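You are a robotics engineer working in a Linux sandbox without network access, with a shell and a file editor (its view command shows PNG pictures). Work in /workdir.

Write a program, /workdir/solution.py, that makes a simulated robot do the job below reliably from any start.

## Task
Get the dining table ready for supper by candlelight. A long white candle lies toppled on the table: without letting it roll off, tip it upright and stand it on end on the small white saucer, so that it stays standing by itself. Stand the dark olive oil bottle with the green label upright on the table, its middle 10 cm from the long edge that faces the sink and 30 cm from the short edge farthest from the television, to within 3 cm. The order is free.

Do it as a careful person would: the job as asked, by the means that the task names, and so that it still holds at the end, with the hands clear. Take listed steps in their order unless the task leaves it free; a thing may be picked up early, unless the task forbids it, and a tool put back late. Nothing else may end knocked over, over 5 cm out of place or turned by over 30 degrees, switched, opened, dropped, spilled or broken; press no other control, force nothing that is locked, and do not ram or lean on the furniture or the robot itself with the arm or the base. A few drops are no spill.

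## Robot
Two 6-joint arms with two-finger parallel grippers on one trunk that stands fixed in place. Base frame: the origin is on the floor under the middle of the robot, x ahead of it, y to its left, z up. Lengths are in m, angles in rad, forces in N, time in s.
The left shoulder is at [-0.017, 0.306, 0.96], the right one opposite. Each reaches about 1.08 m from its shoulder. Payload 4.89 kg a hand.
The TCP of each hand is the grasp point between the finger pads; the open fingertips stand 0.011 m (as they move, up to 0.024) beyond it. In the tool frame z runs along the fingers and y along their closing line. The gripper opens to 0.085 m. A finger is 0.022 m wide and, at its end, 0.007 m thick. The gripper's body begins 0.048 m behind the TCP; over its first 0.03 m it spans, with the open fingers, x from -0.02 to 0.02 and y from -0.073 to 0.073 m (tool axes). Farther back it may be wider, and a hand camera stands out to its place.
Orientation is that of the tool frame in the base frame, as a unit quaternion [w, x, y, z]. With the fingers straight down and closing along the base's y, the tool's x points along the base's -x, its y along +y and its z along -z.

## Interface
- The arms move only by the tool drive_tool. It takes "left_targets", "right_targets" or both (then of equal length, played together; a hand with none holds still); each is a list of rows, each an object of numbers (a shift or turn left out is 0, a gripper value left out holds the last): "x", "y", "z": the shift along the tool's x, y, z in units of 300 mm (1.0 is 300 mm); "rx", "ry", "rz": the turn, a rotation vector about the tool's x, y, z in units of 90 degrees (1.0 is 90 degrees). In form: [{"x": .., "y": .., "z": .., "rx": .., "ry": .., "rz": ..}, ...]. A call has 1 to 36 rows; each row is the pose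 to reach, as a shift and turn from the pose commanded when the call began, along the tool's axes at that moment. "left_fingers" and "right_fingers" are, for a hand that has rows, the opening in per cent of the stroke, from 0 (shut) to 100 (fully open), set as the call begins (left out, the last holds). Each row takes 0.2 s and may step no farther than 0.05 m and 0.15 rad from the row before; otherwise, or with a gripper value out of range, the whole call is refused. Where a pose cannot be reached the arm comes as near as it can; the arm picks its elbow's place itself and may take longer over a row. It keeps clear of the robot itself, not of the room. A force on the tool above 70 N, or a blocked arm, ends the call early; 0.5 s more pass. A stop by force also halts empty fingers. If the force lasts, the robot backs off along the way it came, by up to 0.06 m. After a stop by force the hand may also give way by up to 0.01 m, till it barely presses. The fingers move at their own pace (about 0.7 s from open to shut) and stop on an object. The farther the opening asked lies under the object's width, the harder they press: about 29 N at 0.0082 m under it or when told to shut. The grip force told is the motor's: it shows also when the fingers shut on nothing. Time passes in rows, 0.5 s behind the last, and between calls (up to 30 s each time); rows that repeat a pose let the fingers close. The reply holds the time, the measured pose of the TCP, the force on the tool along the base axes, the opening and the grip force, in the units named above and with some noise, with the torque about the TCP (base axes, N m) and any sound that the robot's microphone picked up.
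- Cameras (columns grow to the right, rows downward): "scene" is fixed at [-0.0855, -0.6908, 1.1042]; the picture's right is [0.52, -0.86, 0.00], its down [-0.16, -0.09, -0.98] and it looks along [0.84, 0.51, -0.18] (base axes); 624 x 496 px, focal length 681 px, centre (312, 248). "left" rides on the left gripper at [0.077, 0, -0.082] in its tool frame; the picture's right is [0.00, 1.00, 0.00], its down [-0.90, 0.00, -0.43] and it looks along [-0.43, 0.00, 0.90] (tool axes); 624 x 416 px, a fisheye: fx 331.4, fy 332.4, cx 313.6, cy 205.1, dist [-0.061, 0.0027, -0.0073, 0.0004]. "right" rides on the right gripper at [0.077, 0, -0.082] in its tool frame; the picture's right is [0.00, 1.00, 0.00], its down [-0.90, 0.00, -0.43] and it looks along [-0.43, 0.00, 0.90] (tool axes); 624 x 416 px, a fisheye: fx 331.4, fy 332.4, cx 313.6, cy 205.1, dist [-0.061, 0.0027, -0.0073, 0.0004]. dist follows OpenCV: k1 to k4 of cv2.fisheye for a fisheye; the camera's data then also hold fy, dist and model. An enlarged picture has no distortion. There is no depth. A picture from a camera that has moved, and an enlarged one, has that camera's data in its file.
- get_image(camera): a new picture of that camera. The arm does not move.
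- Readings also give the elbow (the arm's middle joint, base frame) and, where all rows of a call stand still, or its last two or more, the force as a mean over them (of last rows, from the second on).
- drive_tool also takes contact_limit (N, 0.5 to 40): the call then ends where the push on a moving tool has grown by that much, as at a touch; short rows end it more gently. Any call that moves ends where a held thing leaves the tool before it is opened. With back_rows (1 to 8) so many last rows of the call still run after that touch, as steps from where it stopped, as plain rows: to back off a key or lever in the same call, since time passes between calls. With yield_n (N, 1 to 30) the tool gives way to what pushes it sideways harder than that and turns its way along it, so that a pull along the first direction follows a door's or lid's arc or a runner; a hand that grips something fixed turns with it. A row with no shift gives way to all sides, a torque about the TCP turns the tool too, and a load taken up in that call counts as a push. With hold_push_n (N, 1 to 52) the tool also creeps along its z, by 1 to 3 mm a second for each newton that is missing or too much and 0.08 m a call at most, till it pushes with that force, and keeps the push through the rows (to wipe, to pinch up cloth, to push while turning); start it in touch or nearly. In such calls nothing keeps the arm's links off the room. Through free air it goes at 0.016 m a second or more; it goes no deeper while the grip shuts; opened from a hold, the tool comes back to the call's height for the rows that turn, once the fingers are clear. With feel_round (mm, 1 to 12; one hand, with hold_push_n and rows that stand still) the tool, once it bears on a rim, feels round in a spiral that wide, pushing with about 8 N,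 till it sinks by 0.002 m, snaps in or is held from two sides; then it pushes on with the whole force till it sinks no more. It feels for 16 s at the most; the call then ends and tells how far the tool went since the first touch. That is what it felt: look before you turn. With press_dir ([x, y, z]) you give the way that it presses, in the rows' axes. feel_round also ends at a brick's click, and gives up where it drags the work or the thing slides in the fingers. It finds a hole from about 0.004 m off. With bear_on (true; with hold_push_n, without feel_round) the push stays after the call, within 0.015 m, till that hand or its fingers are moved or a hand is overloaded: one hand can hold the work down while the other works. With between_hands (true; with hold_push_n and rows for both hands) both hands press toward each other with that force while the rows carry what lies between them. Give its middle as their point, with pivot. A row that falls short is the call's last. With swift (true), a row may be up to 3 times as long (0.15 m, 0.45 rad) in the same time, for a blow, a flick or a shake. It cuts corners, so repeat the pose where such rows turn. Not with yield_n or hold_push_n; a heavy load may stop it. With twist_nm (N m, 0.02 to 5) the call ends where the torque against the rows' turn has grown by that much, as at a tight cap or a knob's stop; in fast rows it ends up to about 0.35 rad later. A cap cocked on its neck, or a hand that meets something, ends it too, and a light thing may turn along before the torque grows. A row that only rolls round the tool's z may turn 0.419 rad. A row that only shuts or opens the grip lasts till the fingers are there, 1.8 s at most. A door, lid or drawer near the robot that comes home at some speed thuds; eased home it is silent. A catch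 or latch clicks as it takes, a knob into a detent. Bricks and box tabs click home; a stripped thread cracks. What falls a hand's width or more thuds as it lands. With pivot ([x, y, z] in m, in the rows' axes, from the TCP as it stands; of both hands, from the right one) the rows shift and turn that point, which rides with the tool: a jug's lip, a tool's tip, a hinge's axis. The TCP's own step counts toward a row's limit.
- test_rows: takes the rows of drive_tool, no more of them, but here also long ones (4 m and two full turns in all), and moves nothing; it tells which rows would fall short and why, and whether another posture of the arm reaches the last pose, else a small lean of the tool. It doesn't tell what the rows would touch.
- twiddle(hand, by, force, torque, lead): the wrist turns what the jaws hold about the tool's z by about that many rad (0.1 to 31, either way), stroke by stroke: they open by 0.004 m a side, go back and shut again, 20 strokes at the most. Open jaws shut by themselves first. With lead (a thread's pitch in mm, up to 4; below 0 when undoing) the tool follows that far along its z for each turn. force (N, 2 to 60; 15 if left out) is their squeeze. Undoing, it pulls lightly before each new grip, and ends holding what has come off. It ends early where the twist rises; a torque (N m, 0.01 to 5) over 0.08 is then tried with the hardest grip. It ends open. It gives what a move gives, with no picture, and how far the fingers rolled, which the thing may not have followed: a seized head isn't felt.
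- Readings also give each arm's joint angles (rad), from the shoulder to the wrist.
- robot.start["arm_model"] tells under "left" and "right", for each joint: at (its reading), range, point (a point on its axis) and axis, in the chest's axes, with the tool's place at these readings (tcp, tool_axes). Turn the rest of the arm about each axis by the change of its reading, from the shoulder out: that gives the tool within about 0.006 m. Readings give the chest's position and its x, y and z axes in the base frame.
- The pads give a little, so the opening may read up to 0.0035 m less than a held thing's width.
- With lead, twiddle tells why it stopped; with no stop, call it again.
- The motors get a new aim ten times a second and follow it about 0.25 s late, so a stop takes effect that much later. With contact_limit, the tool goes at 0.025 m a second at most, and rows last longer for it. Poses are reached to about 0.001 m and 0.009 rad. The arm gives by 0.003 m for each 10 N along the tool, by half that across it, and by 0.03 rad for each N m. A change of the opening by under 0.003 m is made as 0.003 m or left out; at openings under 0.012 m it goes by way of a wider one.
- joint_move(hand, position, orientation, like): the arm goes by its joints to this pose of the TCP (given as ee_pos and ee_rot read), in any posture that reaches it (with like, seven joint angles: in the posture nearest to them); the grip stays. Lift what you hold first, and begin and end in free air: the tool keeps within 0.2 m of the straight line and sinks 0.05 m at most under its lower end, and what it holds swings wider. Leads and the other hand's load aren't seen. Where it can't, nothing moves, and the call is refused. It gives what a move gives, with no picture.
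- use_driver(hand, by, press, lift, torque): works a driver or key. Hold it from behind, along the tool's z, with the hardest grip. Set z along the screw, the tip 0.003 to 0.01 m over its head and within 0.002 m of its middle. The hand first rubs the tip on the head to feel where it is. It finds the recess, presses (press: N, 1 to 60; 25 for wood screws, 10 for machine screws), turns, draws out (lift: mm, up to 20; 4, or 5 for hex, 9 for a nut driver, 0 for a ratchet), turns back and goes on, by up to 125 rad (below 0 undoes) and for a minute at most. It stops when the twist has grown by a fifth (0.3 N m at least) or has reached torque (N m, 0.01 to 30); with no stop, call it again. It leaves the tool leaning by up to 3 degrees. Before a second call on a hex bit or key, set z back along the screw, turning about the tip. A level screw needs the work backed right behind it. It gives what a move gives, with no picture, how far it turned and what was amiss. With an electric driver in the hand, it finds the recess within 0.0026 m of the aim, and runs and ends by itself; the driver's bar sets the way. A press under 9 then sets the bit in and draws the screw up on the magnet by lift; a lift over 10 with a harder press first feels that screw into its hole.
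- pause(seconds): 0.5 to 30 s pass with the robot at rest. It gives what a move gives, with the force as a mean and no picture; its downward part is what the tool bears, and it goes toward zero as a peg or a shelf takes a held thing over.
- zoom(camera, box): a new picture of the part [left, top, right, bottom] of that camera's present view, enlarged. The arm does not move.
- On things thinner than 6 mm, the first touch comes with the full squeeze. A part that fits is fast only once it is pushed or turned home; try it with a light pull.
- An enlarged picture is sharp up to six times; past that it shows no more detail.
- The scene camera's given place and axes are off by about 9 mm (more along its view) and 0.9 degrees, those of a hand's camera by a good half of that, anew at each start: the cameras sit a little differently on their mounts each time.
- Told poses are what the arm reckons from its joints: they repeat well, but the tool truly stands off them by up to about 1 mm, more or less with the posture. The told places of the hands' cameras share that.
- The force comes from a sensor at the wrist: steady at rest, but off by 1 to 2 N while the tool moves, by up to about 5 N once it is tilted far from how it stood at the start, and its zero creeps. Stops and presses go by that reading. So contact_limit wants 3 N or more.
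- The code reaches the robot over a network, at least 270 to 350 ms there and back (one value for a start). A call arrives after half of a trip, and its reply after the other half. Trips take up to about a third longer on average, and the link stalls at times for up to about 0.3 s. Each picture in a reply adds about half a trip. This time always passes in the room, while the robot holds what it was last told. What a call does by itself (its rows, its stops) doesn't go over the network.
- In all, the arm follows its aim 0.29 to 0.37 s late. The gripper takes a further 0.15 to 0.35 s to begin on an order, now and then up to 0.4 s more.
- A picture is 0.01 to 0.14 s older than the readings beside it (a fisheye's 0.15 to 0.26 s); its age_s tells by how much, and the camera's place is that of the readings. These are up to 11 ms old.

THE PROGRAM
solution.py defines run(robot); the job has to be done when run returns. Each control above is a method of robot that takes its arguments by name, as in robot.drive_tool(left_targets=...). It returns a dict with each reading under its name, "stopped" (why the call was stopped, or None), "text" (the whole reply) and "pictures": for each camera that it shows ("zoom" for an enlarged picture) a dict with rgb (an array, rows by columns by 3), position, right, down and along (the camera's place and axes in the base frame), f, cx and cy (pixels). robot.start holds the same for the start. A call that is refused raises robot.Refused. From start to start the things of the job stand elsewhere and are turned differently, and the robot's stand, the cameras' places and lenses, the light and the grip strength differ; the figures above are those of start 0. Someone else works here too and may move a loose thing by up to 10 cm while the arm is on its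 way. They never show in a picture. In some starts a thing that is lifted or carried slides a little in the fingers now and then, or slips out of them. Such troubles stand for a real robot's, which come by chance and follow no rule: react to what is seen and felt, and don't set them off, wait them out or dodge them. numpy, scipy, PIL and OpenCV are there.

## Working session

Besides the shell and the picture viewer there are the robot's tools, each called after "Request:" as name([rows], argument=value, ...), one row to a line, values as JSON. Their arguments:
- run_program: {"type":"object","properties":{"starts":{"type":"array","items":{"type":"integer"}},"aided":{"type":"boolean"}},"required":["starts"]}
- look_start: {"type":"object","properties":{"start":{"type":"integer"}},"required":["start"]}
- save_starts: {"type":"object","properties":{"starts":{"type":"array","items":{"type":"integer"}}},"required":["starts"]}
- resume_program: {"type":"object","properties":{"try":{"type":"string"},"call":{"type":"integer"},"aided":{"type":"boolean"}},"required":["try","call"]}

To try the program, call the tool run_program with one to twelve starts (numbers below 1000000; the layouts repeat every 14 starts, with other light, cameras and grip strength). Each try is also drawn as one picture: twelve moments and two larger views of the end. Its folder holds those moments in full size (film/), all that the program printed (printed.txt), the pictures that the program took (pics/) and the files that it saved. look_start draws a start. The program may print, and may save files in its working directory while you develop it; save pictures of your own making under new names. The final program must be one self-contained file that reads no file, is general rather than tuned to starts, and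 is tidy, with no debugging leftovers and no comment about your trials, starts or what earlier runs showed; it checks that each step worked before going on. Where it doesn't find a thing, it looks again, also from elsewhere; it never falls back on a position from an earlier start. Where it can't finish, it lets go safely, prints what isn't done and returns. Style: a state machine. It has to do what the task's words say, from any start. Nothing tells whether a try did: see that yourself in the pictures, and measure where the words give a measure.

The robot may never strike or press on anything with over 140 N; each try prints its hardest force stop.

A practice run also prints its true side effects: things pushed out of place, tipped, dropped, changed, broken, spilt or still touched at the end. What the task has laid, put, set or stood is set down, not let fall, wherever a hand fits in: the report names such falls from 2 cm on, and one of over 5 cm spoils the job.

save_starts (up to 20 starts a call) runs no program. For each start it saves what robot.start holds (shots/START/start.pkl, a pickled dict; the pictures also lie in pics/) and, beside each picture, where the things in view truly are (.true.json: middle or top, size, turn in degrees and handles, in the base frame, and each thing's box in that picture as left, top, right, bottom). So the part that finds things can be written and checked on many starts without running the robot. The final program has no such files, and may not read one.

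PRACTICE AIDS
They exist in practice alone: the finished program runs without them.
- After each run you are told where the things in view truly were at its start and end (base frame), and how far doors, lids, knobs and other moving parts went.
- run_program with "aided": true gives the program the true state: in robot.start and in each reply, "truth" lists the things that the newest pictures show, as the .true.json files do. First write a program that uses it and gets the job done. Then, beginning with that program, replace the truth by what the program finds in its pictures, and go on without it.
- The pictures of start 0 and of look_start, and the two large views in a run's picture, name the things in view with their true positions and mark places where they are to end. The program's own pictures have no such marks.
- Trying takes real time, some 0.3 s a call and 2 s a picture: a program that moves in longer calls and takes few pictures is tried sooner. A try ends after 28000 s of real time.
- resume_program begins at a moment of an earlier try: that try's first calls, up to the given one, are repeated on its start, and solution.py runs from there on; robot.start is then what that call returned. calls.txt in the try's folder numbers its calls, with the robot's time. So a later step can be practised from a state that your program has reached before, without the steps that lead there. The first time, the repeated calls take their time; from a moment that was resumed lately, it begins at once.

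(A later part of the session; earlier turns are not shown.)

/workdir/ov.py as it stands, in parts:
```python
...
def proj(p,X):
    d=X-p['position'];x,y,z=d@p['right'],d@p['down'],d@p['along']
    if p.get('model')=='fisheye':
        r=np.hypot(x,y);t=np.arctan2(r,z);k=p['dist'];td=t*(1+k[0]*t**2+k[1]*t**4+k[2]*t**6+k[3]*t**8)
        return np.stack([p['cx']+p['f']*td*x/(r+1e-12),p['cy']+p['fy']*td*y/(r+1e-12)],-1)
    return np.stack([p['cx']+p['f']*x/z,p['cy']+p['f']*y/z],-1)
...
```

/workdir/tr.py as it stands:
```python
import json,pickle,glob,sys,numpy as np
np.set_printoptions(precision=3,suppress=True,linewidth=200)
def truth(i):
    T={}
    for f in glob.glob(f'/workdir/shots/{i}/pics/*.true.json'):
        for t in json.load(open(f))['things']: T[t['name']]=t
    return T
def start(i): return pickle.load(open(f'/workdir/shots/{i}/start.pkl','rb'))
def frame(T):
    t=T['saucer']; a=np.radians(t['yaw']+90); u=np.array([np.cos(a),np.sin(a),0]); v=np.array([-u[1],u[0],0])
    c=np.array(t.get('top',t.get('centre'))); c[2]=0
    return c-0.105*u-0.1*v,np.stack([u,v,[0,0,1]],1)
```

View /workdir/pics/t.png

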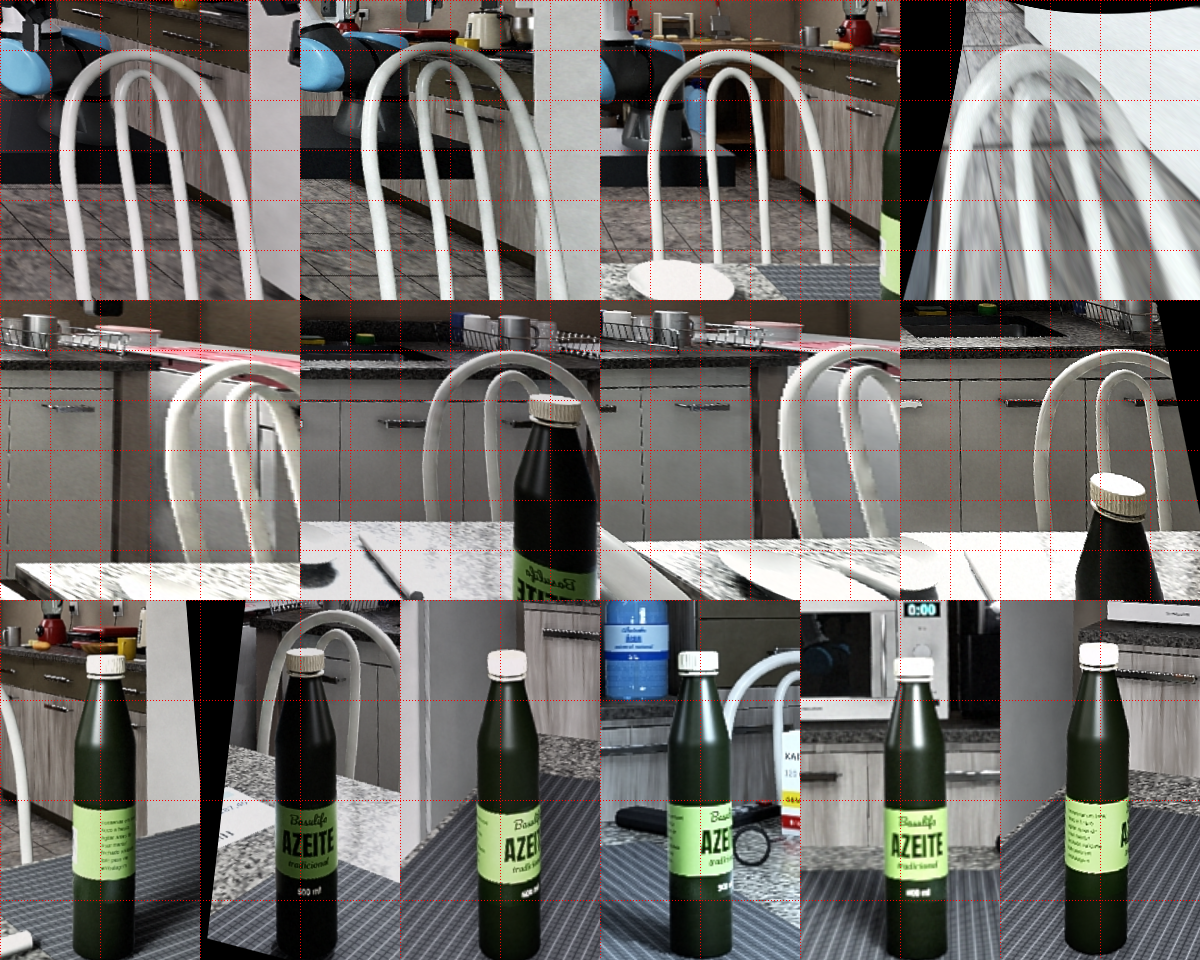

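```bash
mkdir -p /workdir/src; cd /workdir/src; cat > 10_geometry.py <<'E'
import itertools
from dataclasses import dataclass

import cv2
import numpy as np
from scipy.ndimage import map_coordinates
from scipy.optimize import least_squares
from scipy.spatial.transform import Rotation

UP = np.array([0.0, 0.0, 1.0])
HANDS = ("left", "right")

# The things of the job (m).
CANDLE_LENGTH, CANDLE_RADIUS = 0.150, 0.009
SAUCER_RADIUS, SAUCER_RIM, SAUCER_FLOOR = 0.060, 0.022, 0.004
BOTTLE_RADIUS, BOTTLE_HEIGHT = 0.031, 0.292
BOTTLE_GOAL = (0.30, 0.10)

# Furniture and clutter to keep out of, as boxes (low corner, high corner) in the table's frame:
# x along the long edge on the sink's side, y along the short edge, z up from the top.
KEEP_OUT = np.array([
    [(-0.43, 0.17, -0.8), (-0.31, 0.57, 0.26)],    # back of the chair at the short edge
    [(0.38, -0.17, -0.8), (0.78, -0.04, 0.26)],    # back of the chair at the long edge
    [(0.42, 0.00, -0.1), (0.60, 0.92, 0.03)],      # flat things on the table
    [(0.58, 0.00, -0.1), (1.40, 0.92, 0.34)],      # tall things on the table
    [(-0.90, 1.00, -0.8), (1.40, 1.60, 1.50)],     # fridge and cupboards
    [(0.00, -1.40, -0.8), (2.00, -0.68, 0.20)],    # sink unit
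])


class Setback(Exception):
    """A step did not go as planned."""


# ------------------------------------------------------------------ geometry

def norm(v):
    return np.linalg.norm(v, axis=-1)


def unit(v):
    v = np.asarray(v, float)
    return v / np.maximum(norm(v), 1e-12)[..., None]


def flat(v):
    return np.asarray(v, float) * (1, 1, 0)


def heading(angle):
    return np.stack([np.cos(angle), np.sin(angle), np.zeros_like(angle)], -1)


def bearing(v):
    return np.arctan2(v[..., 1], v[..., 0])


def wrap(angle):
    return (angle + np.pi) % (2 * np.pi) - np.pi


def pose(position, axes):
    out = np.eye(4)
    out[:3, :3], out[:3, 3] = axes, position
    return out


def shifted(start, by):
    return pose(start[:3, 3] + by, start[:3, :3])


def apply(frame, points):
    return np.asarray(points, float) @ frame[:3, :3].T + frame[:3, 3]


def turn(rotvec):
    return Rotation.from_rotvec(rotvec).as_matrix()


def turn_between(a, b):
    """Rotation vector, in the axes of pose a, that leads to pose b."""
    return Rotation.from_matrix(np.swapaxes(a[..., :3, :3], -1, -2) @ b[..., :3, :3]).as_rotvec()


def tool_axes(yaw, dip):
    """Fingers point along `yaw`, `dip` below level, and close level; the camera trails below."""
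    z = heading(yaw) * np.cos(dip) - UP * np.sin(dip)
    y = np.cross(UP, heading(yaw))
    return np.column_stack([np.cross(y, z), y, z])


def blend(a, b, share):
    return pose(a[:3, 3] + share * (b[:3, 3] - a[:3, 3]), a[:3, :3] @ turn(share * turn_between(a, b)))


def polyline(*corners, step=0.015, swing=0.08):
    """Closely spaced poses on straight lines through the given poses."""
    out = [corners[0]]
    for a, b in zip(corners, corners[1:]):
        count = int(np.ceil(max(norm(b[:3, 3] - a[:3, 3]) / step, norm(turn_between(a, b)) / swing, 1)))
        out += [blend(a, b, (k + 1) / count) for k in range(count)]
    return np.array(out)


def segment_distance(points, a, b):
    along = np.clip((points - a) @ (b - a) / max((b - a) @ (b - a), 1e-12), 0, 1)
    return norm(points - a - along[..., None] * (b - a))


@dataclass
class Rod:
    """The axis of a long round thing: the middle of its foot and the way to its top."""
    foot: np.ndarray
    axis: np.ndarray

    def at(self, height):
        return self.foot + np.multiply.outer(height, self.axis)

    def moved(self, frame):
        return Rod(apply(frame, self.foot), frame[:3, :3] @ self.axis)

    @property
    def lean(self):
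        return np.arccos(np.clip(self.axis[2], -1, 1))


# ------------------------------------------------------------------ the robot's shape

def fingertip_reach(opening):
    """How far the fingertips stand beyond the TCP; they swing outward as the hand closes."""
    return 0.024 - 0.013 * ((opening / 2 - 0.005) / 0.0375) ** 2


def hand_spheres(opening):
    """Spheres (x, y, z, radius) in the tool frame that cover the hand. The first six are the pads."""
    tip, half = fingertip_reach(opening), opening / 2
    pads = [(0, side * (half + 0.006), tip - back, 0.012) for side in (-1, 1) for back in (0.010, 0.022, 0.034)]
    links = [(0, side * y, z, 0.021) for side in (-1, 1)
             for y, z in ((half + 0.014, tip - 0.050), (0.036 + half / 2, tip - 0.075), (0.048, -0.090))]
    body = [(0, 0, -0.072, 0.028), (0, 0, -0.105, 0.043), (0, 0, -0.140, 0.043), (0, 0, -0.175, 0.043),
            (0.081, 0, -0.091, 0.021), (0.052, 0, -0.106, 0.014), (-0.044, 0, -0.090, 0.029)]
    return np.array(pads + links + body)


class Arm:
    """Kinematics of one arm, in its elbow-up posture."""

    def __init__(self, hand, start):
        model = start["arm_model"][hand]
        point = np.array(model["point"]) + start["chest position"]
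        lateral = np.array(model["axis"][1])
        self.hand = hand
        self.sense = np.sign(model["axis"][0][2])
        self.limits = np.delete(np.array(model["range"]), 2, axis=0)
        self.base = np.array([point[0, 0], point[0, 1], point[1, 2]])
        self.upper_offset, self.fore_offset, self.wrist_offset = (point[[1, 4, 5]] - self.base) @ lateral
        in_plane = point - np.outer((point - self.base) @ lateral, lateral)
        self.upper, self.fore = norm(in_plane[3] - in_plane[1]), norm(in_plane[4] - in_plane[3])
        self.link = abs((point[6] - point[5]) @ model["axis"][5])
        self.tool = abs((np.array(model["tcp"]) + start["chest position"] - point[5]) @ model["axis"][6])

    def joints(self, poses):
        """Joint angles for tool poses; NaN where a pose is out of reach."""
        x, z = poses[..., :3, 0], poses[..., :3, 2]
        wrist = poses[..., :3, 3] - self.tool * z - self.base
        with np.errstate(invalid="ignore"):
            swing = bearing(wrist) - np.arcsin(self.wrist_offset / norm(wrist[..., :2]))
            out, side = heading(swing), heading(swing + np.pi / 2)
            link = unit(np.cross(z, side))
            reach = wrist - self.link * link
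            r, h = np.sum(reach * out, -1), reach[..., 2]
            elbow = np.arccos((r * r + h * h - self.upper ** 2 - self.fore ** 2) / (2 * self.upper * self.fore))
        lift = np.arctan2(r, h) - np.arctan2(self.fore * np.sin(elbow), self.upper + self.fore * np.cos(elbow))
        pitch = lift + elbow + np.arctan2(link[..., 2], np.sum(link * out, -1))
        middle = self.limits[3].mean()
        bend = np.arccos(np.clip(self.sense * np.sum(z * side, -1), -1, 1))
        roll = self.sense * np.arctan2(np.sum(np.cross(x, link) * z, -1), -np.sum(link * x, -1))
        return np.stack([self.sense * swing, lift, elbow, middle + wrap(pitch - middle), bend, roll], -1)

    def skeleton(self, q):
        """Elbow and wrist in the arm's plane, the plane's normal, the wrist's link and the tool's pose."""
        out, side = heading(self.sense * q[..., 0]), heading(self.sense * q[..., 0] + np.pi / 2)
        lift, elbow, pitch, bend, roll = (q[..., k, None] for k in range(1, 6))
        knee = self.base + self.upper * (np.sin(lift) * out + np.cos(lift) * UP)
        wrist = knee + self.fore * (np.sin(lift + elbow) * out + np.cos(lift + elbow) * UP)
        link = np.cos(lift + elbow - pitch) * out - np.sin(lift + elbow - pitch) * UP
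        z = np.sin(bend) * np.cross(side, link) + self.sense * np.cos(bend) * side
        x = -np.cos(roll) * link - self.sense * np.sin(roll) * np.cross(z, link)
        poses = np.zeros(q.shape[:-1] + (4, 4))
        poses[..., :3, :] = np.stack(
            [x, np.cross(z, x), z, wrist + self.wrist_offset * side + self.link * link + self.tool * z], -1)
        poses[..., 3, 3] = 1
        return knee, wrist, side, link, poses

    def poses(self, q):
        return self.skeleton(q)[-1]

    def spheres(self, q, opening):
        """Centres and radii of spheres that cover hand and arm; the hand's come first."""
        knee, wrist, side, link, poses = self.skeleton(q)
        hand = hand_spheres(opening)
        cuff = wrist + self.wrist_offset * side
        hub = cuff + self.link * link
        z = poses[..., :3, 2]
        tubes = [(hub + 0.03 * z, hub - 0.03 * z, 0.046, 3),
                 (hub, cuff - 0.03 * link, 0.046, 5),
                 (cuff, wrist - 0.03 * self.sense * side, 0.046, 5),
                 (wrist + self.fore_offset * side, knee + self.fore_offset * side, 0.052, 10),
                 (knee, knee + self.upper_offset * side, 0.068, 3),
                 (knee + self.upper_offset * side, self.base + self.upper_offset * side, 0.064, 8)]
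        centres = [hand[:, :3] @ np.swapaxes(poses[..., :3, :3], -1, -2) + poses[..., None, :3, 3]]
        centres += [np.moveaxis(np.linspace(a, b, count), 0, -2) for a, b, _, count in tubes]
        radii = [hand[:, 3]] + [np.full(count, radius) for _, _, radius, count in tubes]
        return np.concatenate(centres, -2), np.concatenate(radii)

    def leeway(self, q):
        """Distance (rad) from the joints' limits and from the stretched or folded postures."""
        limits = np.minimum(q - self.limits[:, 0], self.limits[:, 1] - q).min(-1)
        singular = np.minimum(q[..., 2] - 0.25, np.minimum(q[..., 4], np.pi - q[..., 4]) - 0.30)
        return np.nan_to_num(np.minimum(limits, singular), nan=-1.0)


HAND_SPHERES = len(hand_spheres(0.0))


class Space:
    """What an arm has to keep clear of."""

    def __init__(self, table, other_arm, rods=(), floor=None):
        self.table, self.other_arm, self.rods, self.floor = table, other_arm, list(rods), floor

    def distance(self, points, skip_pads=False):
        """Distance of points [..., sphere, xyz] from the nearest obstacle."""
        if self.table is None:
            gap = np.where(norm(points[..., :2]) > 0.3, points[..., 2] - self.floor, np.inf)
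            gap[..., -8:] = np.inf
        else:
            local = apply(np.linalg.inv(self.table), points)
            gap = norm(np.minimum(local, (np.inf, np.inf, 0)) - np.maximum(np.minimum(local, (np.inf, np.inf, 0)),
                                                                           (0, 0, -np.inf)) + UP * np.maximum(local[..., 2:], 0))
            if skip_pads:
                gap[..., :6] = np.inf
            for low, high in KEEP_OUT:
                gap = np.minimum(gap, norm(local - np.clip(local, low, high)))
        for a, b, radius in self.rods:
            gap = np.minimum(gap, segment_distance(points, a, b) - radius)
        return gap

    def clearance(self, arm, q, opening, skip_pads=False):
        """Least gap between the arm and the obstacles, for each posture."""
        centres, radii = arm.spheres(np.nan_to_num(q), opening)
        gap = (self.distance(centres, skip_pads) - radii).min(-1)
        others, other_radii = self.other_arm
        between = norm(centres[..., ::2, None, :] - others[::2]) - radii[::2, None] - other_radii[::2]
        return np.minimum(gap, between.min((-1, -2)) - 0.03)
E
cd ..; cat > t_kin.py <<'E'
from tr import *
exec(open('src/10_geometry.py').read())
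for i in (0,1,5):
    s=start(i)
    for h in HANDS:
        a=Arm(h,s); qq=s[h+'_ee_rot']; T=pose(s[h+'_ee_pos'],Rotation.from_quat(qq[1:]+qq[:1]).as_matrix())
        q=a.joints(T); print(h,q-np.delete(s[h+'_joint angles'],2),abs(a.poses(q)-T).max(), a.upper,a.fore,a.link,a.tool,a.wrist_offset)
        q=np.random.uniform([-1,-.5,.5,0,.4,-3],[1,.8,2,3.5,2.7,3],(100,6)); print(abs(a.joints(a.poses(q))-q).max(), a.spheres(q,.05)[0].shape)
        # against the told model
        m=s['arm_model'][h]; q=q[0]; M=np.eye(4); q7=np.insert(q,2,0)
        for k in range(7):
            R=turn(np.array(m['axis'][k])*(q7[k]-m['at'][k])); p=np.array(m['point'][k]); M=M@pose(p-R@p,R)
        M=M@pose(m['tcp'],np.array(m['tool_axes']).T); M[2,3]+=.96
        print(abs(M-a.poses(q)).max())
E
python3 t_kin.py
```

```text
left [-0.    -0.001  0.     0.001 -0.    -0.   ] 1.6653345369377348e-16 0.4250194842048976 0.3920558505618848 0.09999736 0.24196399 -0.13402715999999998
nan (100, 53, 3)
0.00015551807728081402
right [ 0.001  0.001 -0.    -0.001 -0.     0.001] 4.995777457252656e-17 0.42492770128016955 0.39194201071909496 0.09996448000000004 0.24210815 0.1339772
nan (100, 53, 3)
0.00010293659837251612
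left [ 0.  0. -0. -0. -0.  0.] 1.8868603277833324e-16 0.4250490612163658 0.3920019639271677 0.09997923000000006 0.24202556 -0.1340326
nan (100, 53, 3)
0.00014605952512453113
right [ 0.001  0.001  0.001  0.001  0.001 -0.   ] 3.3306690738754696e-16 0.42497211801942997 0.3920286902892886 0.10001484 0.24201692 0.13398875999999996
nan (100, 53, 3)
0.00020017409399741837
left [ 0.     0.    -0.001 -0.001 -0.     0.   ] 2.775557561562892e-16 0.4250382548040415 0.3919341133962879 0.10003745999999995 0.24206667999999998 -0.13402741999999998
5.81946638804143 (100, 53, 3)
0.00015765672682846454
right [ 0.     0.     0.001 -0.001 -0.    -0.001] 2.220446049250313e-16 0.4249654519877468 0.39201455236047494 0.10001624999999999 0.24202906 0.13395104
nan (100, 53, 3)
0.00028050848431449005
```

```bash
cd /workdir/src; df -h /workdir | tail -1; python3 - <<'E'
s=open('10_geometry.py').read()
i=s.index('HAND_SPHERES =')
s=s[:i]+'''class Space:
    """What an arm has to keep clear of: the furniture, the other arm and some round things."""

    def __init__(self, table, other_arm, things=()):
        self.table, self.other_arm, self.things = table, other_arm, list(things)

    def distance(self, points, with_top=True):
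        """Distance of points from the nearest obstacle. While the table is unknown, all that is low counts."""
        if self.table is None:
            return np.maximum(points[..., 2] - HEADROOM, 0.36 - norm(points[..., :2] - self.shoulder(points)))
        local = apply(np.linalg.inv(self.table), points)
        boxes = KEEP_OUT if with_top else KEEP_OUT[1:]
        gaps = [norm(local - np.clip(local, low, high)) for low, high in boxes]
        gaps += [segment_distance(points, a, b) - radius for a, b, radius in self.things]
        return np.min(gaps, axis=0)

    def clearance(self, arm, q, opening, pads_on_table=False):
        """Least gap between the arm and the obstacles, for each posture."""
        centres, radii = arm.spheres(np.nan_to_num(q), opening)
        if self.table is None:
            gaps = np.maximum(centres[..., 2] - HEADROOM, 0.3 - norm(flat(centres - arm.base)))
        else:
            gaps = self.distance(centres)
            if pads_on_table:
                gaps[..., :6] = self.distance(centres[..., :6, :], with_top=False)
        others, other_radii = self.other_arm
        between = norm(centres[..., ::2, None, :] - others[::2]) - radii[::2, None] - other_radii[::2]
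        return np.minimum((gaps - radii).min(-1), between.min((-1, -2)) - 0.03)

    def merit(self, arm, poses, opening, pads_on_table=False):
        """How comfortably the arm follows a path: 1 at best, below 0 where it can't."""
        q = arm.joints(poses)
        leeway = arm.leeway(q).min()
        if leeway < 0.03 or (len(q) > 1 and np.abs(np.diff(q, axis=0)).max() > 0.8):
            return -1.0
        gap = self.clearance(arm, q, opening, pads_on_table).min()
        return min((gap - 0.004) / 0.05, leeway / 0.3, 1.0)
'''
s=s.replace('''        if self.table is None:
            return np.maximum(points[..., 2] - HEADROOM, 0.36 - norm(points[..., :2] - self.shoulder(points)))
''','').replace(' While the table is unknown, all that is low counts.','')
s=s.replace('''KEEP_OUT = np.array([
''','''KEEP_OUT = np.array([
    [(0.00, 0.00, -0.8), (1.40, 0.92, 0.00)],      # the table
''')
s=s.replace('''

class Setback''','''HEADROOM = 1.07    # above this height nothing stands on or round the table


class Setback''',1)
open('10_geometry.py','w').write(s)
E
cat > 20_motion.py <<'E'


# ------------------------------------------------------------------ moving

STROKE = 0.085
FREE, CAREFUL, LADEN = (0.040, 0.12), (0.015, 0.06), (0.016, 0.07)    # m and rad in one row


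def eased(poses, pace):
    """Split a path into calls whose rows start and end softly."""
    moves = norm(np.diff(poses[:, :3, 3], axis=0)) / pace[0]
    turns = norm(turn_between(poses[:-1], poses[1:])) / pace[1]
    rows = np.concatenate([[0], np.cumsum(np.maximum(moves, turns) + 1e-9)])
    calls = int(np.ceil(rows[-1] / min(30, 2.8 / pace[1])))
    for call in range(calls):
        count = int(np.ceil(rows[-1] / calls)) + 4
        speed = np.minimum(np.minimum(np.arange(count), np.arange(count)[::-1]) + 1, 3)
        marks = (call + np.cumsum(speed) / speed.sum()) * rows[-1] / calls
        places = np.interp(marks, rows, np.arange(len(rows)))
        index = np.minimum(places.astype(int), len(poses) - 2)
        yield [blend(poses[k], poses[k + 1], place - k) for k, place in zip(index, places)]


class Body:
    """The robot's two hands: their last readings and the poses they were last sent to."""

    def __init__(self, robot):
        self.robot, self.readings = robot, dict(robot.start)
        self.arms = {hand: Arm(hand, robot.start) for hand in HANDS}
        self.aim = {hand: self.measured(hand) for hand in HANDS}

    def measured(self, hand):
        w, x, y, z = self.readings[f"{hand}_ee_rot"]
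        return pose(self.readings[f"{hand}_ee_pos"], Rotation.from_quat([x, y, z, w]).as_matrix())

    def opening(self, hand):
        return self.readings[f"{hand}_width"]

    def force(self, hand):
        return np.array(self.readings[f"{hand}_contact_force"])

    def joints(self, hand):
        return self.arms[hand].joints(self.measured(hand))

    def spheres(self, hand):
        return self.arms[hand].spheres(self.joints(hand), self.opening(hand))

    def pause(self, seconds):
        self.readings.update(self.robot.pause(seconds=seconds))

    def send(self, hand, poses, opening=None, **options):
        """One call that leads through the poses. Returns why it was stopped, or None."""
        rows = []
        for target in poses:
            shift = apply(np.linalg.inv(self.aim[hand]), target[:3, 3]) / 0.3
            spin = turn_between(self.aim[hand], target) / (np.pi / 2)
            rows.append(dict(zip(("x", "y", "z", "rx", "ry", "rz"), map(float, (*shift, *spin)))))
        if opening is not None:
            options[f"{hand}_fingers"] = float(np.clip(100 * opening / STROKE, 0, 100))
        reply = self.robot.drive_tool(**{f"{hand}_targets": rows}, **options)
        self.readings.update(reply)
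        reached = self.measured(hand)
        short = norm(reached[:3, 3] - poses[-1][:3, 3]) > 0.008 or norm(turn_between(reached, poses[-1])) > 0.06
        self.aim[hand] = reached if reply["stopped"] or short else poses[-1]
        return reply["stopped"] or ("the arm fell short" if short else None)

    def follow(self, hand, poses, pace, **options):
        """Go along a path that begins where the hand is."""
        for rows in eased(polyline(self.aim[hand], *poses), pace):
            stopped = self.send(hand, rows, **options)
            if stopped:
                raise Setback(f"the {hand} hand was stopped: {stopped}")

    def grip(self, hand, opening):
        """Set the fingers and wait until they are there."""
        self.send(hand, [self.aim[hand]] * 4, opening)
        for _ in range(4):
            before = self.opening(hand)
            self.pause(0.5)
            if abs(self.opening(hand) - before) < 0.0008:
                break
        return self.opening(hand)

    def touch_down(self, hand, depth, step, force):
        """Sink by `step` a row until something is felt. Returns whether it was, within `depth`."""
        left = int(np.ceil(depth / step))
        while left > 0:
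            rows = [shifted(self.aim[hand], -UP * step * (k + 1)) for k in range(min(left, 36))]
            if self.send(hand, rows, contact_limit=force):
                return True
            left -= len(rows)
        return False


def route(arm, space, start, goal, opening):
    """Poses that lead through free air from one pose to another, or None."""
    ends = arm.joints(np.array([start, goal]))
    if np.isnan(ends).any() or arm.leeway(ends[1]) < 0.03:
        return None
    end_gaps = space.clearance(arm, ends, opening)
    least_leeway = min(arm.leeway(ends).min(), 0.05) - 0.01

    def line(a, b):
        return np.linspace(a, b, int(np.abs(b - a).max() / 0.04) + 2)

    def rise(at, height):
        return arm.joints(polyline(at, shifted(at, UP * height)))

    def rate(path):
        if arm.leeway(path).min() < least_leeway:
            return -np.inf
        way = np.concatenate([[0], np.cumsum(norm(np.diff(arm.poses(path)[:, :3, 3], axis=0)))])
        allowed = np.minimum(end_gaps[0] + 0.3 * way, end_gaps[1] + 0.3 * (way[-1] - way))
        gaps = space.clearance(arm, path, opening)
        if (gaps < np.minimum(allowed - 0.01, 0.015)).any():
            return -np.inf
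        return -np.maximum(np.minimum(allowed, 0.10) - gaps, 0).max() - 0.03 * way[-1]

    options = []
    for up, down in itertools.product((0.0, 0.08, 0.16, 0.26), repeat=2):
        first, last = rise(start, up), rise(goal, down)[::-1]
        if not np.isnan(first).any() and not np.isnan(last).any():
            options.append(np.concatenate([first, line(first[-1], last[0]), last]))
    rates = [rate(path) for path in options]
    if not np.isfinite(rates).any():
        draws = np.random.default_rng(0).normal(size=(150, 6)) * (0.3, 0.4, 0.4, 0.5, 0.3, 0.5)
        vias = ends.mean(0) + draws - (0, 0.25, 0.1, 0, 0, 0)
        options = [np.concatenate([line(ends[0], via), line(via, ends[1])]) for via in vias]
        rates = [rate(path) for path in options]
    return arm.poses(options[int(np.argmax(rates))]) if np.isfinite(rates).any() else None
E
cat > 50_plans.py <<'E'


# ------------------------------------------------------------------ planning the two moves

BOTTLE_GRIP, BOTTLE_LIFT, BOTTLE_STANDOFF, BOTTLE_RETREAT = 0.165, 0.02, 0.20, 0.10
CANDLE_GRIP, CANDLE_OPENING, CANDLE_STANDOFF, CANDLE_RETREAT = 0.095, 0.046, 0.11, 0.09
CANDLE_HOVER = SAUCER_RIM + 0.012    # height of the candle's foot on its way over the saucer


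@dataclass
class Layout:
    """Where the table (its frame) and the things of the job are."""
    table: np.ndarray = None
    bottle: Rod = None
    candle: Rod = None
    saucer: np.ndarray = None

    @property
    def top(self):
        return self.table[2, 3]

    @property
    def goal(self):
        return apply(self.table, (*BOTTLE_GOAL, 0))

    def inset(self, points):
        """How far points lie inside the clear part of the table."""
        local = apply(np.linalg.inv(self.table), points)
        return np.minimum(np.minimum(local[..., 0], local[..., 1]), np.minimum(0.50 - local[..., 0], 0.9 - local[..., 1]))

    def things(self, *but):
        """The things as capsules (end, end, radius), without those named."""
        out = []
        if self.bottle is not None and "bottle" not in but:
            out.append((self.bottle.at(0.02), self.bottle.at(0.21), BOTTLE_RADIUS + 0.002))
            out.append((self.bottle.at(0.21), self.bottle.at(BOTTLE_HEIGHT - 0.012), 0.025))
        if self.candle is not None and "candle" not in but:
            margin = 0.012 if self.candle.lean < 0.5 else 0.0
            out.append((self.candle.foot, self.candle.at(CANDLE_LENGTH), CANDLE_RADIUS + margin))
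        if self.saucer is not None and "saucer" not in but:
            ring = self.saucer + UP * 0.011 + (SAUCER_RADIUS - 0.008) * heading(np.linspace(0, 2 * np.pi, 9))
            out += [(a, b, 0.012) for a, b in zip(ring, ring[1:])]
        return out


def bottle_pose(foot, yaw, dip, back=0.0):
    return pose(foot + UP * BOTTLE_GRIP - heading(yaw) * back, tool_axes(yaw, dip))


def bottle_track(layout, space, start, goal):
    """Corners of a way for the bottle's foot that goes round the other things."""
    shares = np.linspace(0, 1, 12)[:, None]
    middle = (start + goal) / 2
    vias = [middle + (dx, dy, 0) for dx, dy in itertools.product(np.arange(-0.18, 0.19, 0.03), repeat=2)]

    def rate(via):
        points = np.concatenate([start + shares * (via - start), via + shares * (goal - via)])
        gaps = np.minimum(space.distance(points + UP * 0.01, with_top=False), layout.inset(points)) - BOTTLE_RADIUS
        return np.minimum(gaps, 0.045).mean() + np.minimum(gaps, 0.045).min() - 0.05 * (norm(via - start) + norm(goal - via))

    return [start, max(vias, key=rate), goal]


def bottle_carry(track, yaws, dip):
    way = np.cumsum([0] + [norm(b - a) for a, b in zip(track, track[1:])])
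    return polyline(*[bottle_pose(foot + UP * BOTTLE_LIFT, yaw, dip)
                      for foot, yaw in zip(track, np.interp(way, (0, max(way[-1], 1e-6)), yaws))])


def plan_bottle(arm, other_arm, layout, goal):
    """The best way to grip the standing bottle from the side and bring it to `goal`: (merit, plan)."""
    space = Space(layout.table, other_arm, layout.things("bottle"))
    foot = layout.bottle.foot
    if space.distance(goal + UP * 0.01, with_top=False) < BOTTLE_RADIUS + 0.012:
        return -1.0, None
    track = bottle_track(layout, space, foot, goal)
    yaws = bearing(foot - arm.base) + np.radians(np.arange(-80, 81, 10))
    pairs = []
    for dip in np.radians((18, 10)):
        def merits(at, back):
            return [space.merit(arm, polyline(bottle_pose(at, yaw, dip, back), bottle_pose(at, yaw, dip), step=0.04), STROKE)
                    for yaw in yaws]
        for (a, take), (b, leave) in itertools.product(zip(yaws, merits(foot, BOTTLE_STANDOFF)),
                                                       zip(yaws, merits(goal, BOTTLE_RETREAT))):
            if min(take, leave) > 0:
                cost = 0.10 * abs(a - b) + 0.05 * abs(a - yaws.mean()) + 0.3 * (np.radians(18) - dip)
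                pairs.append((min(take, leave), cost, a, b, dip))
    best = (-1.0, -np.inf, None)
    for merit, cost, a, b, dip in sorted(pairs, key=lambda pair: pair[1] - pair[0])[:60]:
        if merit - cost > best[1]:
            carry = bottle_carry(track, (a, b), dip)[::2]
            body = carry[:, None, :3, 3] + UP * np.linspace(0.02 - BOTTLE_GRIP, 0.1, 6)[:, None]
            room = (space.distance(body, with_top=False).min() - BOTTLE_RADIUS) / 0.02
            merit = min(merit, space.merit(arm, carry, 2 * BOTTLE_RADIUS), room)
            if merit > 0 and merit - cost > best[1]:
                best = (merit, merit - cost, dict(yaws=(a, b), dip=dip, goal=goal))
    return best[0], best[2]


def candle_hold(dip):
    """The candle in the tool frame when the fingertips, leaning by `dip`, just clear its far side."""
    axis = np.array([-np.cos(dip), 0, -np.sin(dip)])
    beyond = np.array([-np.sin(dip), 0, np.cos(dip)])
    lowest = fingertip_reach(2 * CANDLE_RADIUS) * np.cos(dip) + 0.011 * np.sin(dip)
    return Rod(beyond * (lowest + 0.001 - CANDLE_RADIUS) - axis * CANDLE_GRIP, axis)


def candle_pose(hold, foot, yaw, rise):
    """Tool pose that has the held candle's foot at `foot`, its top toward `yaw` and `rise` above level."""
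    axes = tool_axes(yaw, np.arctan2(-hold.axis[2], -hold.axis[0]) + np.pi / 2 - rise)
    return pose(foot - axes @ hold.foot, axes)


def candle_grasp(candle, hold):
    return candle_pose(hold, candle.foot, bearing(candle.axis), np.pi / 2 - candle.lean)


def candle_tipping(candle, hold, stage, yaws, top):
    """Lift the lying candle, and tip it upright while its foot goes low over the table to `stage`."""
    rise = np.pi / 2 - candle.lean
    low = max(candle.foot[2] + 0.02, top + CANDLE_HOVER)
    out = [candle_pose(hold, candle.foot, yaws[0], rise)]
    for share in np.linspace(0, 1, 16):
        foot = flat(candle.foot + min(1.6 * share, 1) * (stage - candle.foot))
        foot[2] = low + share * (top + CANDLE_HOVER - low)
        tipped = np.clip(1.25 * share - 0.25, 0, 1)
        out.append(candle_pose(hold, foot, yaws[0] + share * (yaws[1] - yaws[0]), rise + tipped * (np.pi / 2 - rise)))
    return np.array(out)


def plan_candle(arm, other_arm, layout):
    """The best way to pick up the lying candle, tip it and stand it on the saucer: (merit, plan)."""
    space = Space(layout.table, other_arm, layout.things("candle"))
    tall = Space(layout.table, other_arm, layout.things("candle", "saucer"))
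    candle, saucer = layout.candle, layout.saucer
    start_yaw = bearing(candle.axis)
    stages = saucer + 0.14 * heading(np.radians(np.arange(0, 360, 20)))
    stages = sorted(stages, key=lambda stage: -min(layout.inset(stage), 0.18, tall.distance(stage + UP * 0.05, False)))[:4]
    options = []
    for preference, dip in enumerate(np.radians((25, 33, 15, 5))):
        hold = candle_hold(dip)
        grasp = candle_grasp(candle, hold)
        descent = polyline(shifted(grasp, UP * CANDLE_STANDOFF), grasp, step=0.03)
        take = min(tall.merit(arm, descent[:-1], CANDLE_OPENING),
                   3 * tall.merit(arm, descent[-1:], CANDLE_OPENING, pads_on_table=True))
        for offset in np.radians(np.arange(-90, 91, 15)) if take > 0 else ():
            yaw = bearing(saucer - arm.base) + offset
            stand = candle_pose(hold, saucer + UP * SAUCER_FLOOR, yaw, np.pi / 2)
            away = polyline(stand, shifted(stand, -heading(yaw) * CANDLE_RETREAT), step=0.03)
            leave = tall.merit(arm, away, CANDLE_OPENING)
            for swing in wrap(yaw - start_yaw) + np.array([0, -2 * np.pi, 2 * np.pi]) if leave > 0 else ():
                for rank, stage in enumerate(stages if abs(swing) < 4.5 else ()):
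                    cost = 0.15 * preference + 0.08 * abs(swing) + 0.1 * abs(offset) + 0.03 * rank
                    options.append((min(take, leave), cost, hold, stage, (start_yaw, start_yaw + swing), stand))
    best = (-1.0, -np.inf, None)
    for merit, cost, hold, stage, yaws, stand in sorted(options, key=lambda option: option[1] - option[0])[:150]:
        if merit - cost > best[1]:
            tipping = candle_tipping(candle, hold, stage, yaws, layout.top)[2:]
            path = np.concatenate([tipping, polyline(tipping[-1], shifted(stand, UP * 0.03), step=0.04)])
            body = np.array([hold.moved(frame).at(np.linspace(0, CANDLE_LENGTH, 5)) for frame in path])
            room = (tall.distance(body, with_top=False).min() - CANDLE_RADIUS) / 0.03
            merit = min(merit, tall.merit(arm, path, 2 * CANDLE_RADIUS, pads_on_table=True), room)
            if merit > 0 and merit - cost > best[1]:
                best = (merit, merit - cost, dict(hold=hold, stage=stage, yaws=yaws))
    return best[0], best[2]


def camera_pose(target, yaw, slant, height):
    """Tool pose whose camera, `height` above `target`, sees it `slant` off the vertical and clear of the fingers."""
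    axes = tool_axes(yaw, np.pi / 2 - slant + np.radians(17))
    eye = target + UP * height - heading(yaw) * height * np.tan(slant)
    return pose(eye - axes @ (0.077, 0, -0.082), axes)
E
cd ..; cat > t_plan.py <<'E'
from tr import *
import time
for f in ('10_geometry','20_motion','50_plans'): exec(open(f'src/{f}.py').read())
def lay(i):
    T=truth(i);c,R=frame(T);c[2]=.76
    ax=R[:,1]; b=np.array(T['olive oil bottle']['centre']);b[2]=.761
    return Layout(pose(c,R),Rod(b,UP),Rod(np.array(T['candle']['centre'])-ax*.075,ax),apply(pose(c,R),(.105,.1,0)))
if __name__=='__main__':
  for i in range(14):
    s=start(i);L=lay(i)
    for h,o in (HANDS,HANDS[::-1]):
        a=Arm(h,s);oa=Arm(o,s);other=oa.spheres(oa.joints(pose((.3,np.sign(oa.base[1])*.5,1.25),tool_axes(0.,1.3))),.085)
        t=time.time();m,p=plan_bottle(a,other,L,L.goal)
        L2=Layout(L.table,Rod(L.goal,UP),L.candle,L.saucer);m2,p2=plan_candle(a,other,L2)
        m3,p3=plan_candle(a,other,L);L3=Layout(L.table,L.bottle,Rod(L.saucer+UP*.004,UP),L.saucer);m4,p4=plan_bottle(a,other,L3,L.goal)
        print(i,h,'B %.2f'%m,p and (np.degrees(p['yaws']).round(),round(np.degrees(p['dip']))),'C %.2f'%m2,p2 and (np.degrees(p2['yaws']).round(),p2['hold'].axis,apply(np.linalg.inv(L.table),p2['stage'])),'| C first %.2f B %.2f'%(m3,m4),'%.1fs'%(time.time()-t))
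E
python3 t_plan.py
```

```text
/dev/vda        252G  1.4G   80G   2% /
0 left B -1.00 None C -1.00 None | C first -1.00 B -1.00 0.1s
0 right B 1.00 (array([15., 15.]), 18) C 0.07 (array([45., 20.]), array([-0.966,  0.   , -0.259]), array([0.069, 0.235, 0.   ])) | C first 0.58 B 0.23 0.4s
1 left B -1.00 None C -1.00 None | C first -1.00 B -1.00 0.2s
1 right B -1.00 None C -1.00 None | C first -1.00 B -1.00 0.2s
2 left B -1.00 None C -1.00 None | C first -1.00 B -1.00 0.2s
2 right B 1.00 (array([8., 8.]), 18) C -1.00 None | C first 0.57 B 0.26 0.3s
3 left B -1.00 None C -1.00 None | C first -1.00 B -1.00 0.2s
3 right B -1.00 None C -1.00 None | C first -1.00 B -1.00 0.2s
4 left B -1.00 None C -1.00 None | C first -1.00 B -1.00 0.2s
4 right B -1.00 None C -1.00 None | C first -1.00 B -1.00 0.2s
5 left B 0.11 (array([63., 53.]), 18) C -1.00 None | C first -1.00 B -1.00 0.2s
5 right B -1.00 None C -1.00 None | C first -1.00 B -1.00 0.1s
6 left B -1.00 None C -1.00 None | C first -1.00 B -1.00 0.2s
6 right B 1.00 (array([-4., -4.]), 18) C -1.00 None | C first 0.41 B 0.18 0.4s
7 left B -1.00 None C -1.00 None | C first -1.00 B -1.00 0.2s
7 right B 1.00 (array([-6., -6.]), 18) C -1.00 None | C first 0.45 B 0.38 0.4s
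8 left B -1.00 None C -1.00 None | C first -1.00 B -1.00 0.2s
8 right B -1.00 None C -1.00 None | C first -1.00 B -1.00 0.2s
9 left B -1.00 None C -1.00 None | C first -1.00 B -1.00 0.1s
9 right B 1.00 (array([-20., -20.]), 18) C -1.00 None | C first 0.16 B 0.53 0.3s
10 left B -1.00 None C -1.00 None | C first -1.00 B -1.00 0.2s
10 right B -1.00 None C -1.00 None | C first -1.00 B -1.00 0.2s
11 left B -1.00 None C -1.00 None | C first -1.00 B -1.00 0.2s
11 right B -1.00 None C -1.00 None | C first -1.00 B -1.00 0.2s
12 left B -1.00 None C -1.00 None | C first -1.00 B -1.00 0.2s
12 right B -1.00 None C -1.00 None | C first -1.00 B -1.00 0.2s
13 left B -1.00 None C -1.00 None | C first -1.00 B -1.00 0.2s
13 right B -1.00 None C -1.00 None | C first -1.00 B -1.00 0.1s
```

```bash
cd /workdir; cat >> t_plan.py <<'E'
E
cat > t_why.py <<'E'
from t_plan import *
def why(a,L,P,op,but=(),pads=False):
    q=a.joints(P)
    if np.isnan(q).any(): return 'unreachable'
    c,r=a.spheres(q,op); loc=apply(np.linalg.inv(L.table),c)
    g=[norm(loc-np.clip(loc,lo,hi))-r for lo,hi in KEEP_OUT]+[segment_distance(c,x,y)-rr-r for x,y,rr in L.things(*but)]
    g=np.array(g)
    if pads: g[0,:6]=9
    k=np.unravel_index(g.argmin(),g.shape)
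    return 'q',q.round(2),'leeway %.2f gap %.3f obst %d sphere %d'%(a.leeway(q),g.min(),k[0],k[1]),loc[k[1]]
if __name__=='__main__':
  for i,h in ((1,'left'),(2,'right')):
    s=start(i);L=lay(i);a=Arm(h,s)
    print('bottle')
    for y in (-40,-20,0,20):
        print(y,*why(a,L,bottle_pose(L.bottle.foot,np.radians(y),.3,.2),.085,['bottle']));print('   ',*why(a,L,bottle_pose(L.goal,np.radians(y),.3),.085,['bottle']))
    L.bottle=Rod(L.goal,UP)
    for d in (25,15):
        hold=candle_hold(np.radians(d));g=candle_grasp(L.candle,hold)
        print('candle',d,*why(a,L,g,.046,['candle','saucer'],True));print('   ',*why(a,L,shifted(g,UP*.11),.046,['candle']))
        for y in (-30,0,30): print('   stand',y,*why(a,L,candle_pose(hold,L.saucer,np.radians(y),np.pi/2),.046,['candle','saucer']))
E
python3 t_why.py
```

```text
bottle
-40 q [-0.89  0.42  2.24  2.6   0.3  -1.62] leeway 0.00 gap -0.064 obst 1 sphere 51 [-0.412  0.272  0.256]
    q [-0.07  0.98  1.44  3.58  0.85 -0.28] leeway 0.55 gap -0.056 obst 1 sphere 50 [-0.426  0.209  0.268]
-20 q [-0.81  0.6   2.5   4.01  0.5  -0.6 ] leeway 0.20 gap -0.064 obst 1 sphere 51 [-0.411  0.27   0.25 ]
    q [ 0.04  0.95  1.51  3.72  1.28 -0.09] leeway 0.98 gap -0.048 obst 1 sphere 50 [-0.442  0.198  0.27 ]
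0 q [-0.45  0.67  2.57  4.48  1.14 -0.14] leeway 0.29 gap -0.053 obst 1 sphere 51 [-0.441  0.232  0.248]
    q [0.17 0.97 1.46 3.7  1.73 0.05] leeway 0.98 gap -0.033 obst 1 sphere 50 [-0.459  0.187  0.268]
20 q [0.07 0.67 2.39 4.31 1.97 0.13] leeway 0.46 gap -0.011 obst 1 sphere 50 [-0.469  0.197  0.295]
    q [0.28 1.04 1.31 3.55 2.17 0.21] leeway 0.67 gap -0.030 obst 1 sphere 49 [-0.423  0.164  0.293]
candle 25 q [-0.08  0.86  1.33  2.15  1.14  1.49] leeway 0.84 gap -0.045 obst 1 sphere 50 [-0.433  0.209  0.279]
    q [-0.08  0.73  1.25  1.95  1.14  1.49] leeway 0.84 gap -0.030 obst 1 sphere 50 [-0.444  0.208  0.291]
   stand -30 q [-0.03  0.81  2.14  4.02  1.07 -0.26] leeway 0.72 gap -0.036 obst 1 sphere 50 [-0.443  0.205  0.284]
   stand 0 q [0.25 0.83 2.08 4.02 1.79 0.11] leeway 0.74 gap -0.007 obst 1 sphere 50 [-0.482  0.184  0.282]
   stand 30 q [0.45 0.86 1.86 3.6  2.42 0.56] leeway 0.42 gap 0.009 obst 1 sphere 49 [-0.471  0.156  0.319]
candle 15 q [-0.02  0.86  1.3   2.15  1.31  1.55] leeway 1.01 gap -0.042 obst 1 sphere 50 [-0.44   0.204  0.28 ]
    q [-0.02  0.73  1.22  1.95  1.31  1.55] leeway 0.97 gap -0.027 obst 1 sphere 50 [-0.451  0.204  0.291]
   stand -30 q [-0.05  0.94  2.09  4.29  1.02 -0.16] leeway 0.47 gap -0.052 obst 1 sphere 50 [-0.431  0.207  0.272]
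   stand 0 q [0.26 0.95 2.03 4.28 1.82 0.07] leeway 0.49 gap -0.018 obst 1 sphere 50 [-0.474  0.182  0.271]
   stand 30 q [0.47 0.99 1.78 3.88 2.52 0.38] leeway 0.33 gap -0.008 obst 1 sphere 49 [-0.462  0.148  0.3  ]
bottle
-40 q [0.64 1.04 1.18 2.86 2.76 0.9 ] leeway 0.08 gap 0.008 obst 1 sphere 21 [-0.256  0.384  0.246]
    q [-0.    0.81  1.86  3.86  2.23  0.24] leeway 0.61 gap 0.054 obst 11 sphere 26 [0.035 0.045 0.116]
-20 q [0.54 0.91 1.6  3.61 2.41 0.35] leeway 0.43 gap 0.049 obst 1 sphere 21 [-0.215  0.23   0.246]
    q [-0.15  0.77  2.    4.03  1.76  0.06] leeway 0.73 gap 0.069 obst 0 sphere 26 [ 0.059 -0.021  0.113]
0 q [0.32 0.79 1.92 3.97 1.88 0.1 ] leeway 0.80 gap 0.086 obst 11 sphere 31 [0.03  0.019 0.142]
    q [-0.32  0.75  2.06  4.06  1.26 -0.1 ] leeway 0.70 gap 0.078 obst 2 sphere 6 [0.314 0.034 0.177]
20 q [ 0.01  0.75  2.04  4.05  1.24 -0.11] leeway 0.72 gap 0.068 obst 0 sphere 26 [-0.009  0.005  0.114]
    q [-0.47  0.75  2.02  3.92  0.8  -0.31] leeway 0.50 gap 0.060 obst 2 sphere 7 [0.326 0.02  0.184]
candle 25 q [ 0.04  0.87  1.22  1.76  1.86 -0.7 ] leeway 0.97 gap -0.036 obst 8 sphere 31 [0.27  0.082 0.279]
    q [ 0.04  0.76  1.13  1.55  1.86 -0.7 ] leeway 0.88 gap 0.033 obst 7 sphere 6 [0.252 0.173 0.164]
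   stand -30 q [0.28 0.78 2.22 3.98 2.28 0.41] leeway 0.56 gap 0.044 obst 0 sphere 16 [-0.025  0.065  0.06 ]
   stand 0 q [-0.03  0.79  2.41  4.34  1.54 -0.01] leeway 0.42 gap 0.039 obst 0 sphere 16 [0.01  0.005 0.06 ]
   stand 30 q [-0.37  0.76  2.44  4.13  0.78 -0.49] leeway 0.42 gap 0.046 obst 0 sphere 16 [ 0.07 -0.03  0.06]
candle 15 q [-0.    0.79  1.37  1.98  1.76 -0.77] leeway 1.09 gap -0.002 obst 8 sphere 32 [0.235 0.064 0.279]
    q [-0.    0.67  1.28  1.76  1.76 -0.77] leeway 1.03 gap 0.029 obst 7 sphere 6 [0.252 0.168 0.165]
   stand -30 q [0.31 0.93 2.15 4.27 2.36 0.28] leeway 0.48 gap 0.023 obst 0 sphere 16 [-0.017  0.067  0.04 ]
   stand 0 q [-0.03  0.95  2.36  4.62  1.54 -0.01] leeway 0.15 gap 0.019 obst 0 sphere 16 [0.015 0.01  0.04 ]
   stand 30 q [-0.41  0.93  2.38  4.46  0.68 -0.33] leeway 0.31 gap 0.025 obst 0 sphere 16 [ 0.072 -0.022  0.04 ]
```

```bash
cd /workdir; cat > vox.py <<'E'
from ov import *
def vox(lo,hi,s=.005):
    ax=[np.arange(a,b,s) for a,b in zip(lo,hi)];G=np.stack(np.meshgrid(*ax,indexing='ij'),-1);V=[]
    for i in range(14):
        S=start(i);c,R=frame(truth(i));X=G.reshape(-1,3)@R.T+c
        for n,p in S['pictures'].items():
            uv=proj(p,X);h,w=p['rgb'].shape[:2]
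            ok=(uv[:,0]>2)&(uv[:,0]<w-2)&(uv[:,1]>2)&(uv[:,1]<(h-2 if n=='scene' else 255))&((X-p['position'])@p['along']>.05)
            if n!='scene': ok&=np.hypot(uv[:,0]-313,uv[:,1]-205)<310
            g=p['rgb'].min(2).astype('f4');g/=np.percentile(g,90)
            v=np.full(len(X),np.nan,'f4');v[ok]=np.minimum(g[uv[ok,1].astype(int),uv[ok,0].astype(int)],.75);V.append(v)
    V=np.array(V);n=(~np.isnan(V)).sum(0);return ax,(np.nansum(V,0)/(n+1)).reshape(G.shape[:3])
out=[]
for lo,hi in (((-.5,.1,.65),(-.25,.65,1.1)),((.3,-.27,.65),(.85,-.02,1.1))):
    ax,V=vox(lo,hi,.006)
    from scipy.ndimage import gaussian_filter
    V=gaussian_filter(V,1)-gaussian_filter(V,5)
    k=0 if lo[0]<0 else 1
    M=V.max(k);D=V.argmax(k)
    im=cv2.resize(np.clip(M.T[::-1]*1500,0,255).astype('u1'),None,fx=6,fy=6,interpolation=0);im=np.dstack([im]*3);im[::3,::100]=(0,0,255);im[::100,::3]=(0,0,255);out.append(im)
    o=ax[1-k]
    for z in (.7,.78,.84,.9,.94,.97,.99,1.0):
        j=np.argmin(abs(ax[2]-z));m=M[:,j];pk=[a for a in range(1,len(m)-1) if m[a]>=m[a-1] and m[a]>m[a+1] and m[a]>.55*m.max()]
        print(z,[(round(float(o[a]),3),round(float(ax[k][D[a,j]]),3)) for a in pk])
cv2.imwrite('pics/t.png',np.hstack(out))
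E
python3 vox.py; python3 - <<'E'
from PIL import Image
a=Image.open('/workdir/pics/t.png');W=Image.new('RGB',(1500,a.height+600));W.paste(a,(0,0))
W.paste(Image.open('/workdir/shots/5/pics/000_scene.png').crop((150,0,400,300)).resize((500,600)),(0,a.height))
W.paste(Image.open('/workdir/shots/9/pics/000_scene.png').crop((0,0,400,480)).resize((500,600)),(500,a.height))
W.paste(Image.open('/workdir/shots/7/pics/000_scene.png').crop((374,0,624,300)).resize((500,600)),(1000,a.height))
W.save('/workdir/pics/t.png')
E
```

```text
0.7 [(0.136, -0.458), (0.148, -0.464), (0.184, -0.338), (0.22, -0.452), (0.238, -0.458), (0.298, -0.476), (0.316, -0.362), (0.346, -0.428), (0.37, -0.458), (0.412, -0.368), (0.478, -0.344), (0.532, -0.374), (0.58, -0.404)]
0.78 [(0.142, -0.5), (0.19, -0.356), (0.22, -0.44), (0.304, -0.356), (0.412, -0.374), (0.508, -0.374)]
0.84 [(0.22, -0.434), (0.412, -0.392)]
0.9 [(0.22, -0.386), (0.286, -0.446), (0.31, -0.38), (0.406, -0.398)]
0.94 [(0.112, -0.416), (0.124, -0.452), (0.178, -0.5), (0.22, -0.368), (0.244, -0.392), (0.262, -0.452), (0.328, -0.392), (0.406, -0.44), (0.454, -0.362), (0.472, -0.386)]
0.97 [(0.178, -0.5), (0.196, -0.5), (0.22, -0.356), (0.268, -0.392), (0.352, -0.374), (0.436, -0.374), (0.46, -0.482), (0.556, -0.332)]
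0.99 [(0.124, -0.41), (0.166, -0.5), (0.256, -0.29), (0.388, -0.404), (0.52, -0.326), (0.544, -0.332), (0.592, -0.386)]
1.0 [(0.118, -0.41), (0.142, -0.464), (0.322, -0.32), (0.382, -0.404), (0.52, -0.326), (0.544, -0.35), (0.574, -0.338), (0.592, -0.386)]
0.7 [(0.45, -0.048), (0.546, -0.174), (0.564, -0.186), (0.636, -0.024), (0.654, -0.042), (0.696, -0.096), (0.75, -0.054), (0.822, -0.222)]
0.78 [(0.312, -0.048), (0.336, -0.06), (0.378, -0.024), (0.414, -0.108), (0.48, -0.048), (0.504, -0.084), (0.6, -0.114), (0.624, -0.252), (0.636, -0.27), (0.696, -0.078), (0.756, -0.15), (0.786, -0.192), (0.84, -0.156)]
0.84 [(0.516, -0.078), (0.69, -0.084), (0.738, -0.15), (0.81, -0.246), (0.828, -0.27)]
0.9 [(0.36, -0.216), (0.438, -0.132), (0.456, -0.27), (0.588, -0.228), (0.624, -0.108), (0.672, -0.18), (0.708, -0.24), (0.726, -0.162), (0.78, -0.246), (0.792, -0.252), (0.804, -0.27)]
0.94 [(0.45, -0.138), (0.51, -0.216), (0.528, -0.138), (0.552, -0.03), (0.57, -0.042), (0.612, -0.102), (0.636, -0.246), (0.672, -0.108), (0.696, -0.156), (0.786, -0.12), (0.804, -0.15)]
0.97 [(0.432, -0.09), (0.468, -0.138), (0.498, -0.162), (0.726, -0.27)]
0.99 [(0.372, -0.072), (0.396, -0.09), (0.504, -0.132), (0.564, -0.174), (0.576, -0.18), (0.6, -0.192), (0.63, -0.21), (0.66, -0.222), (0.72, -0.144), (0.75, -0.168), (0.774, -0.198), (0.822, -0.174)]
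1.0 [(0.378, -0.072), (0.42, -0.09), (0.522, -0.132), (0.576, -0.174), (0.606, -0.192), (0.624, -0.204), (0.72, -0.138), (0.804, -0.156)]
```

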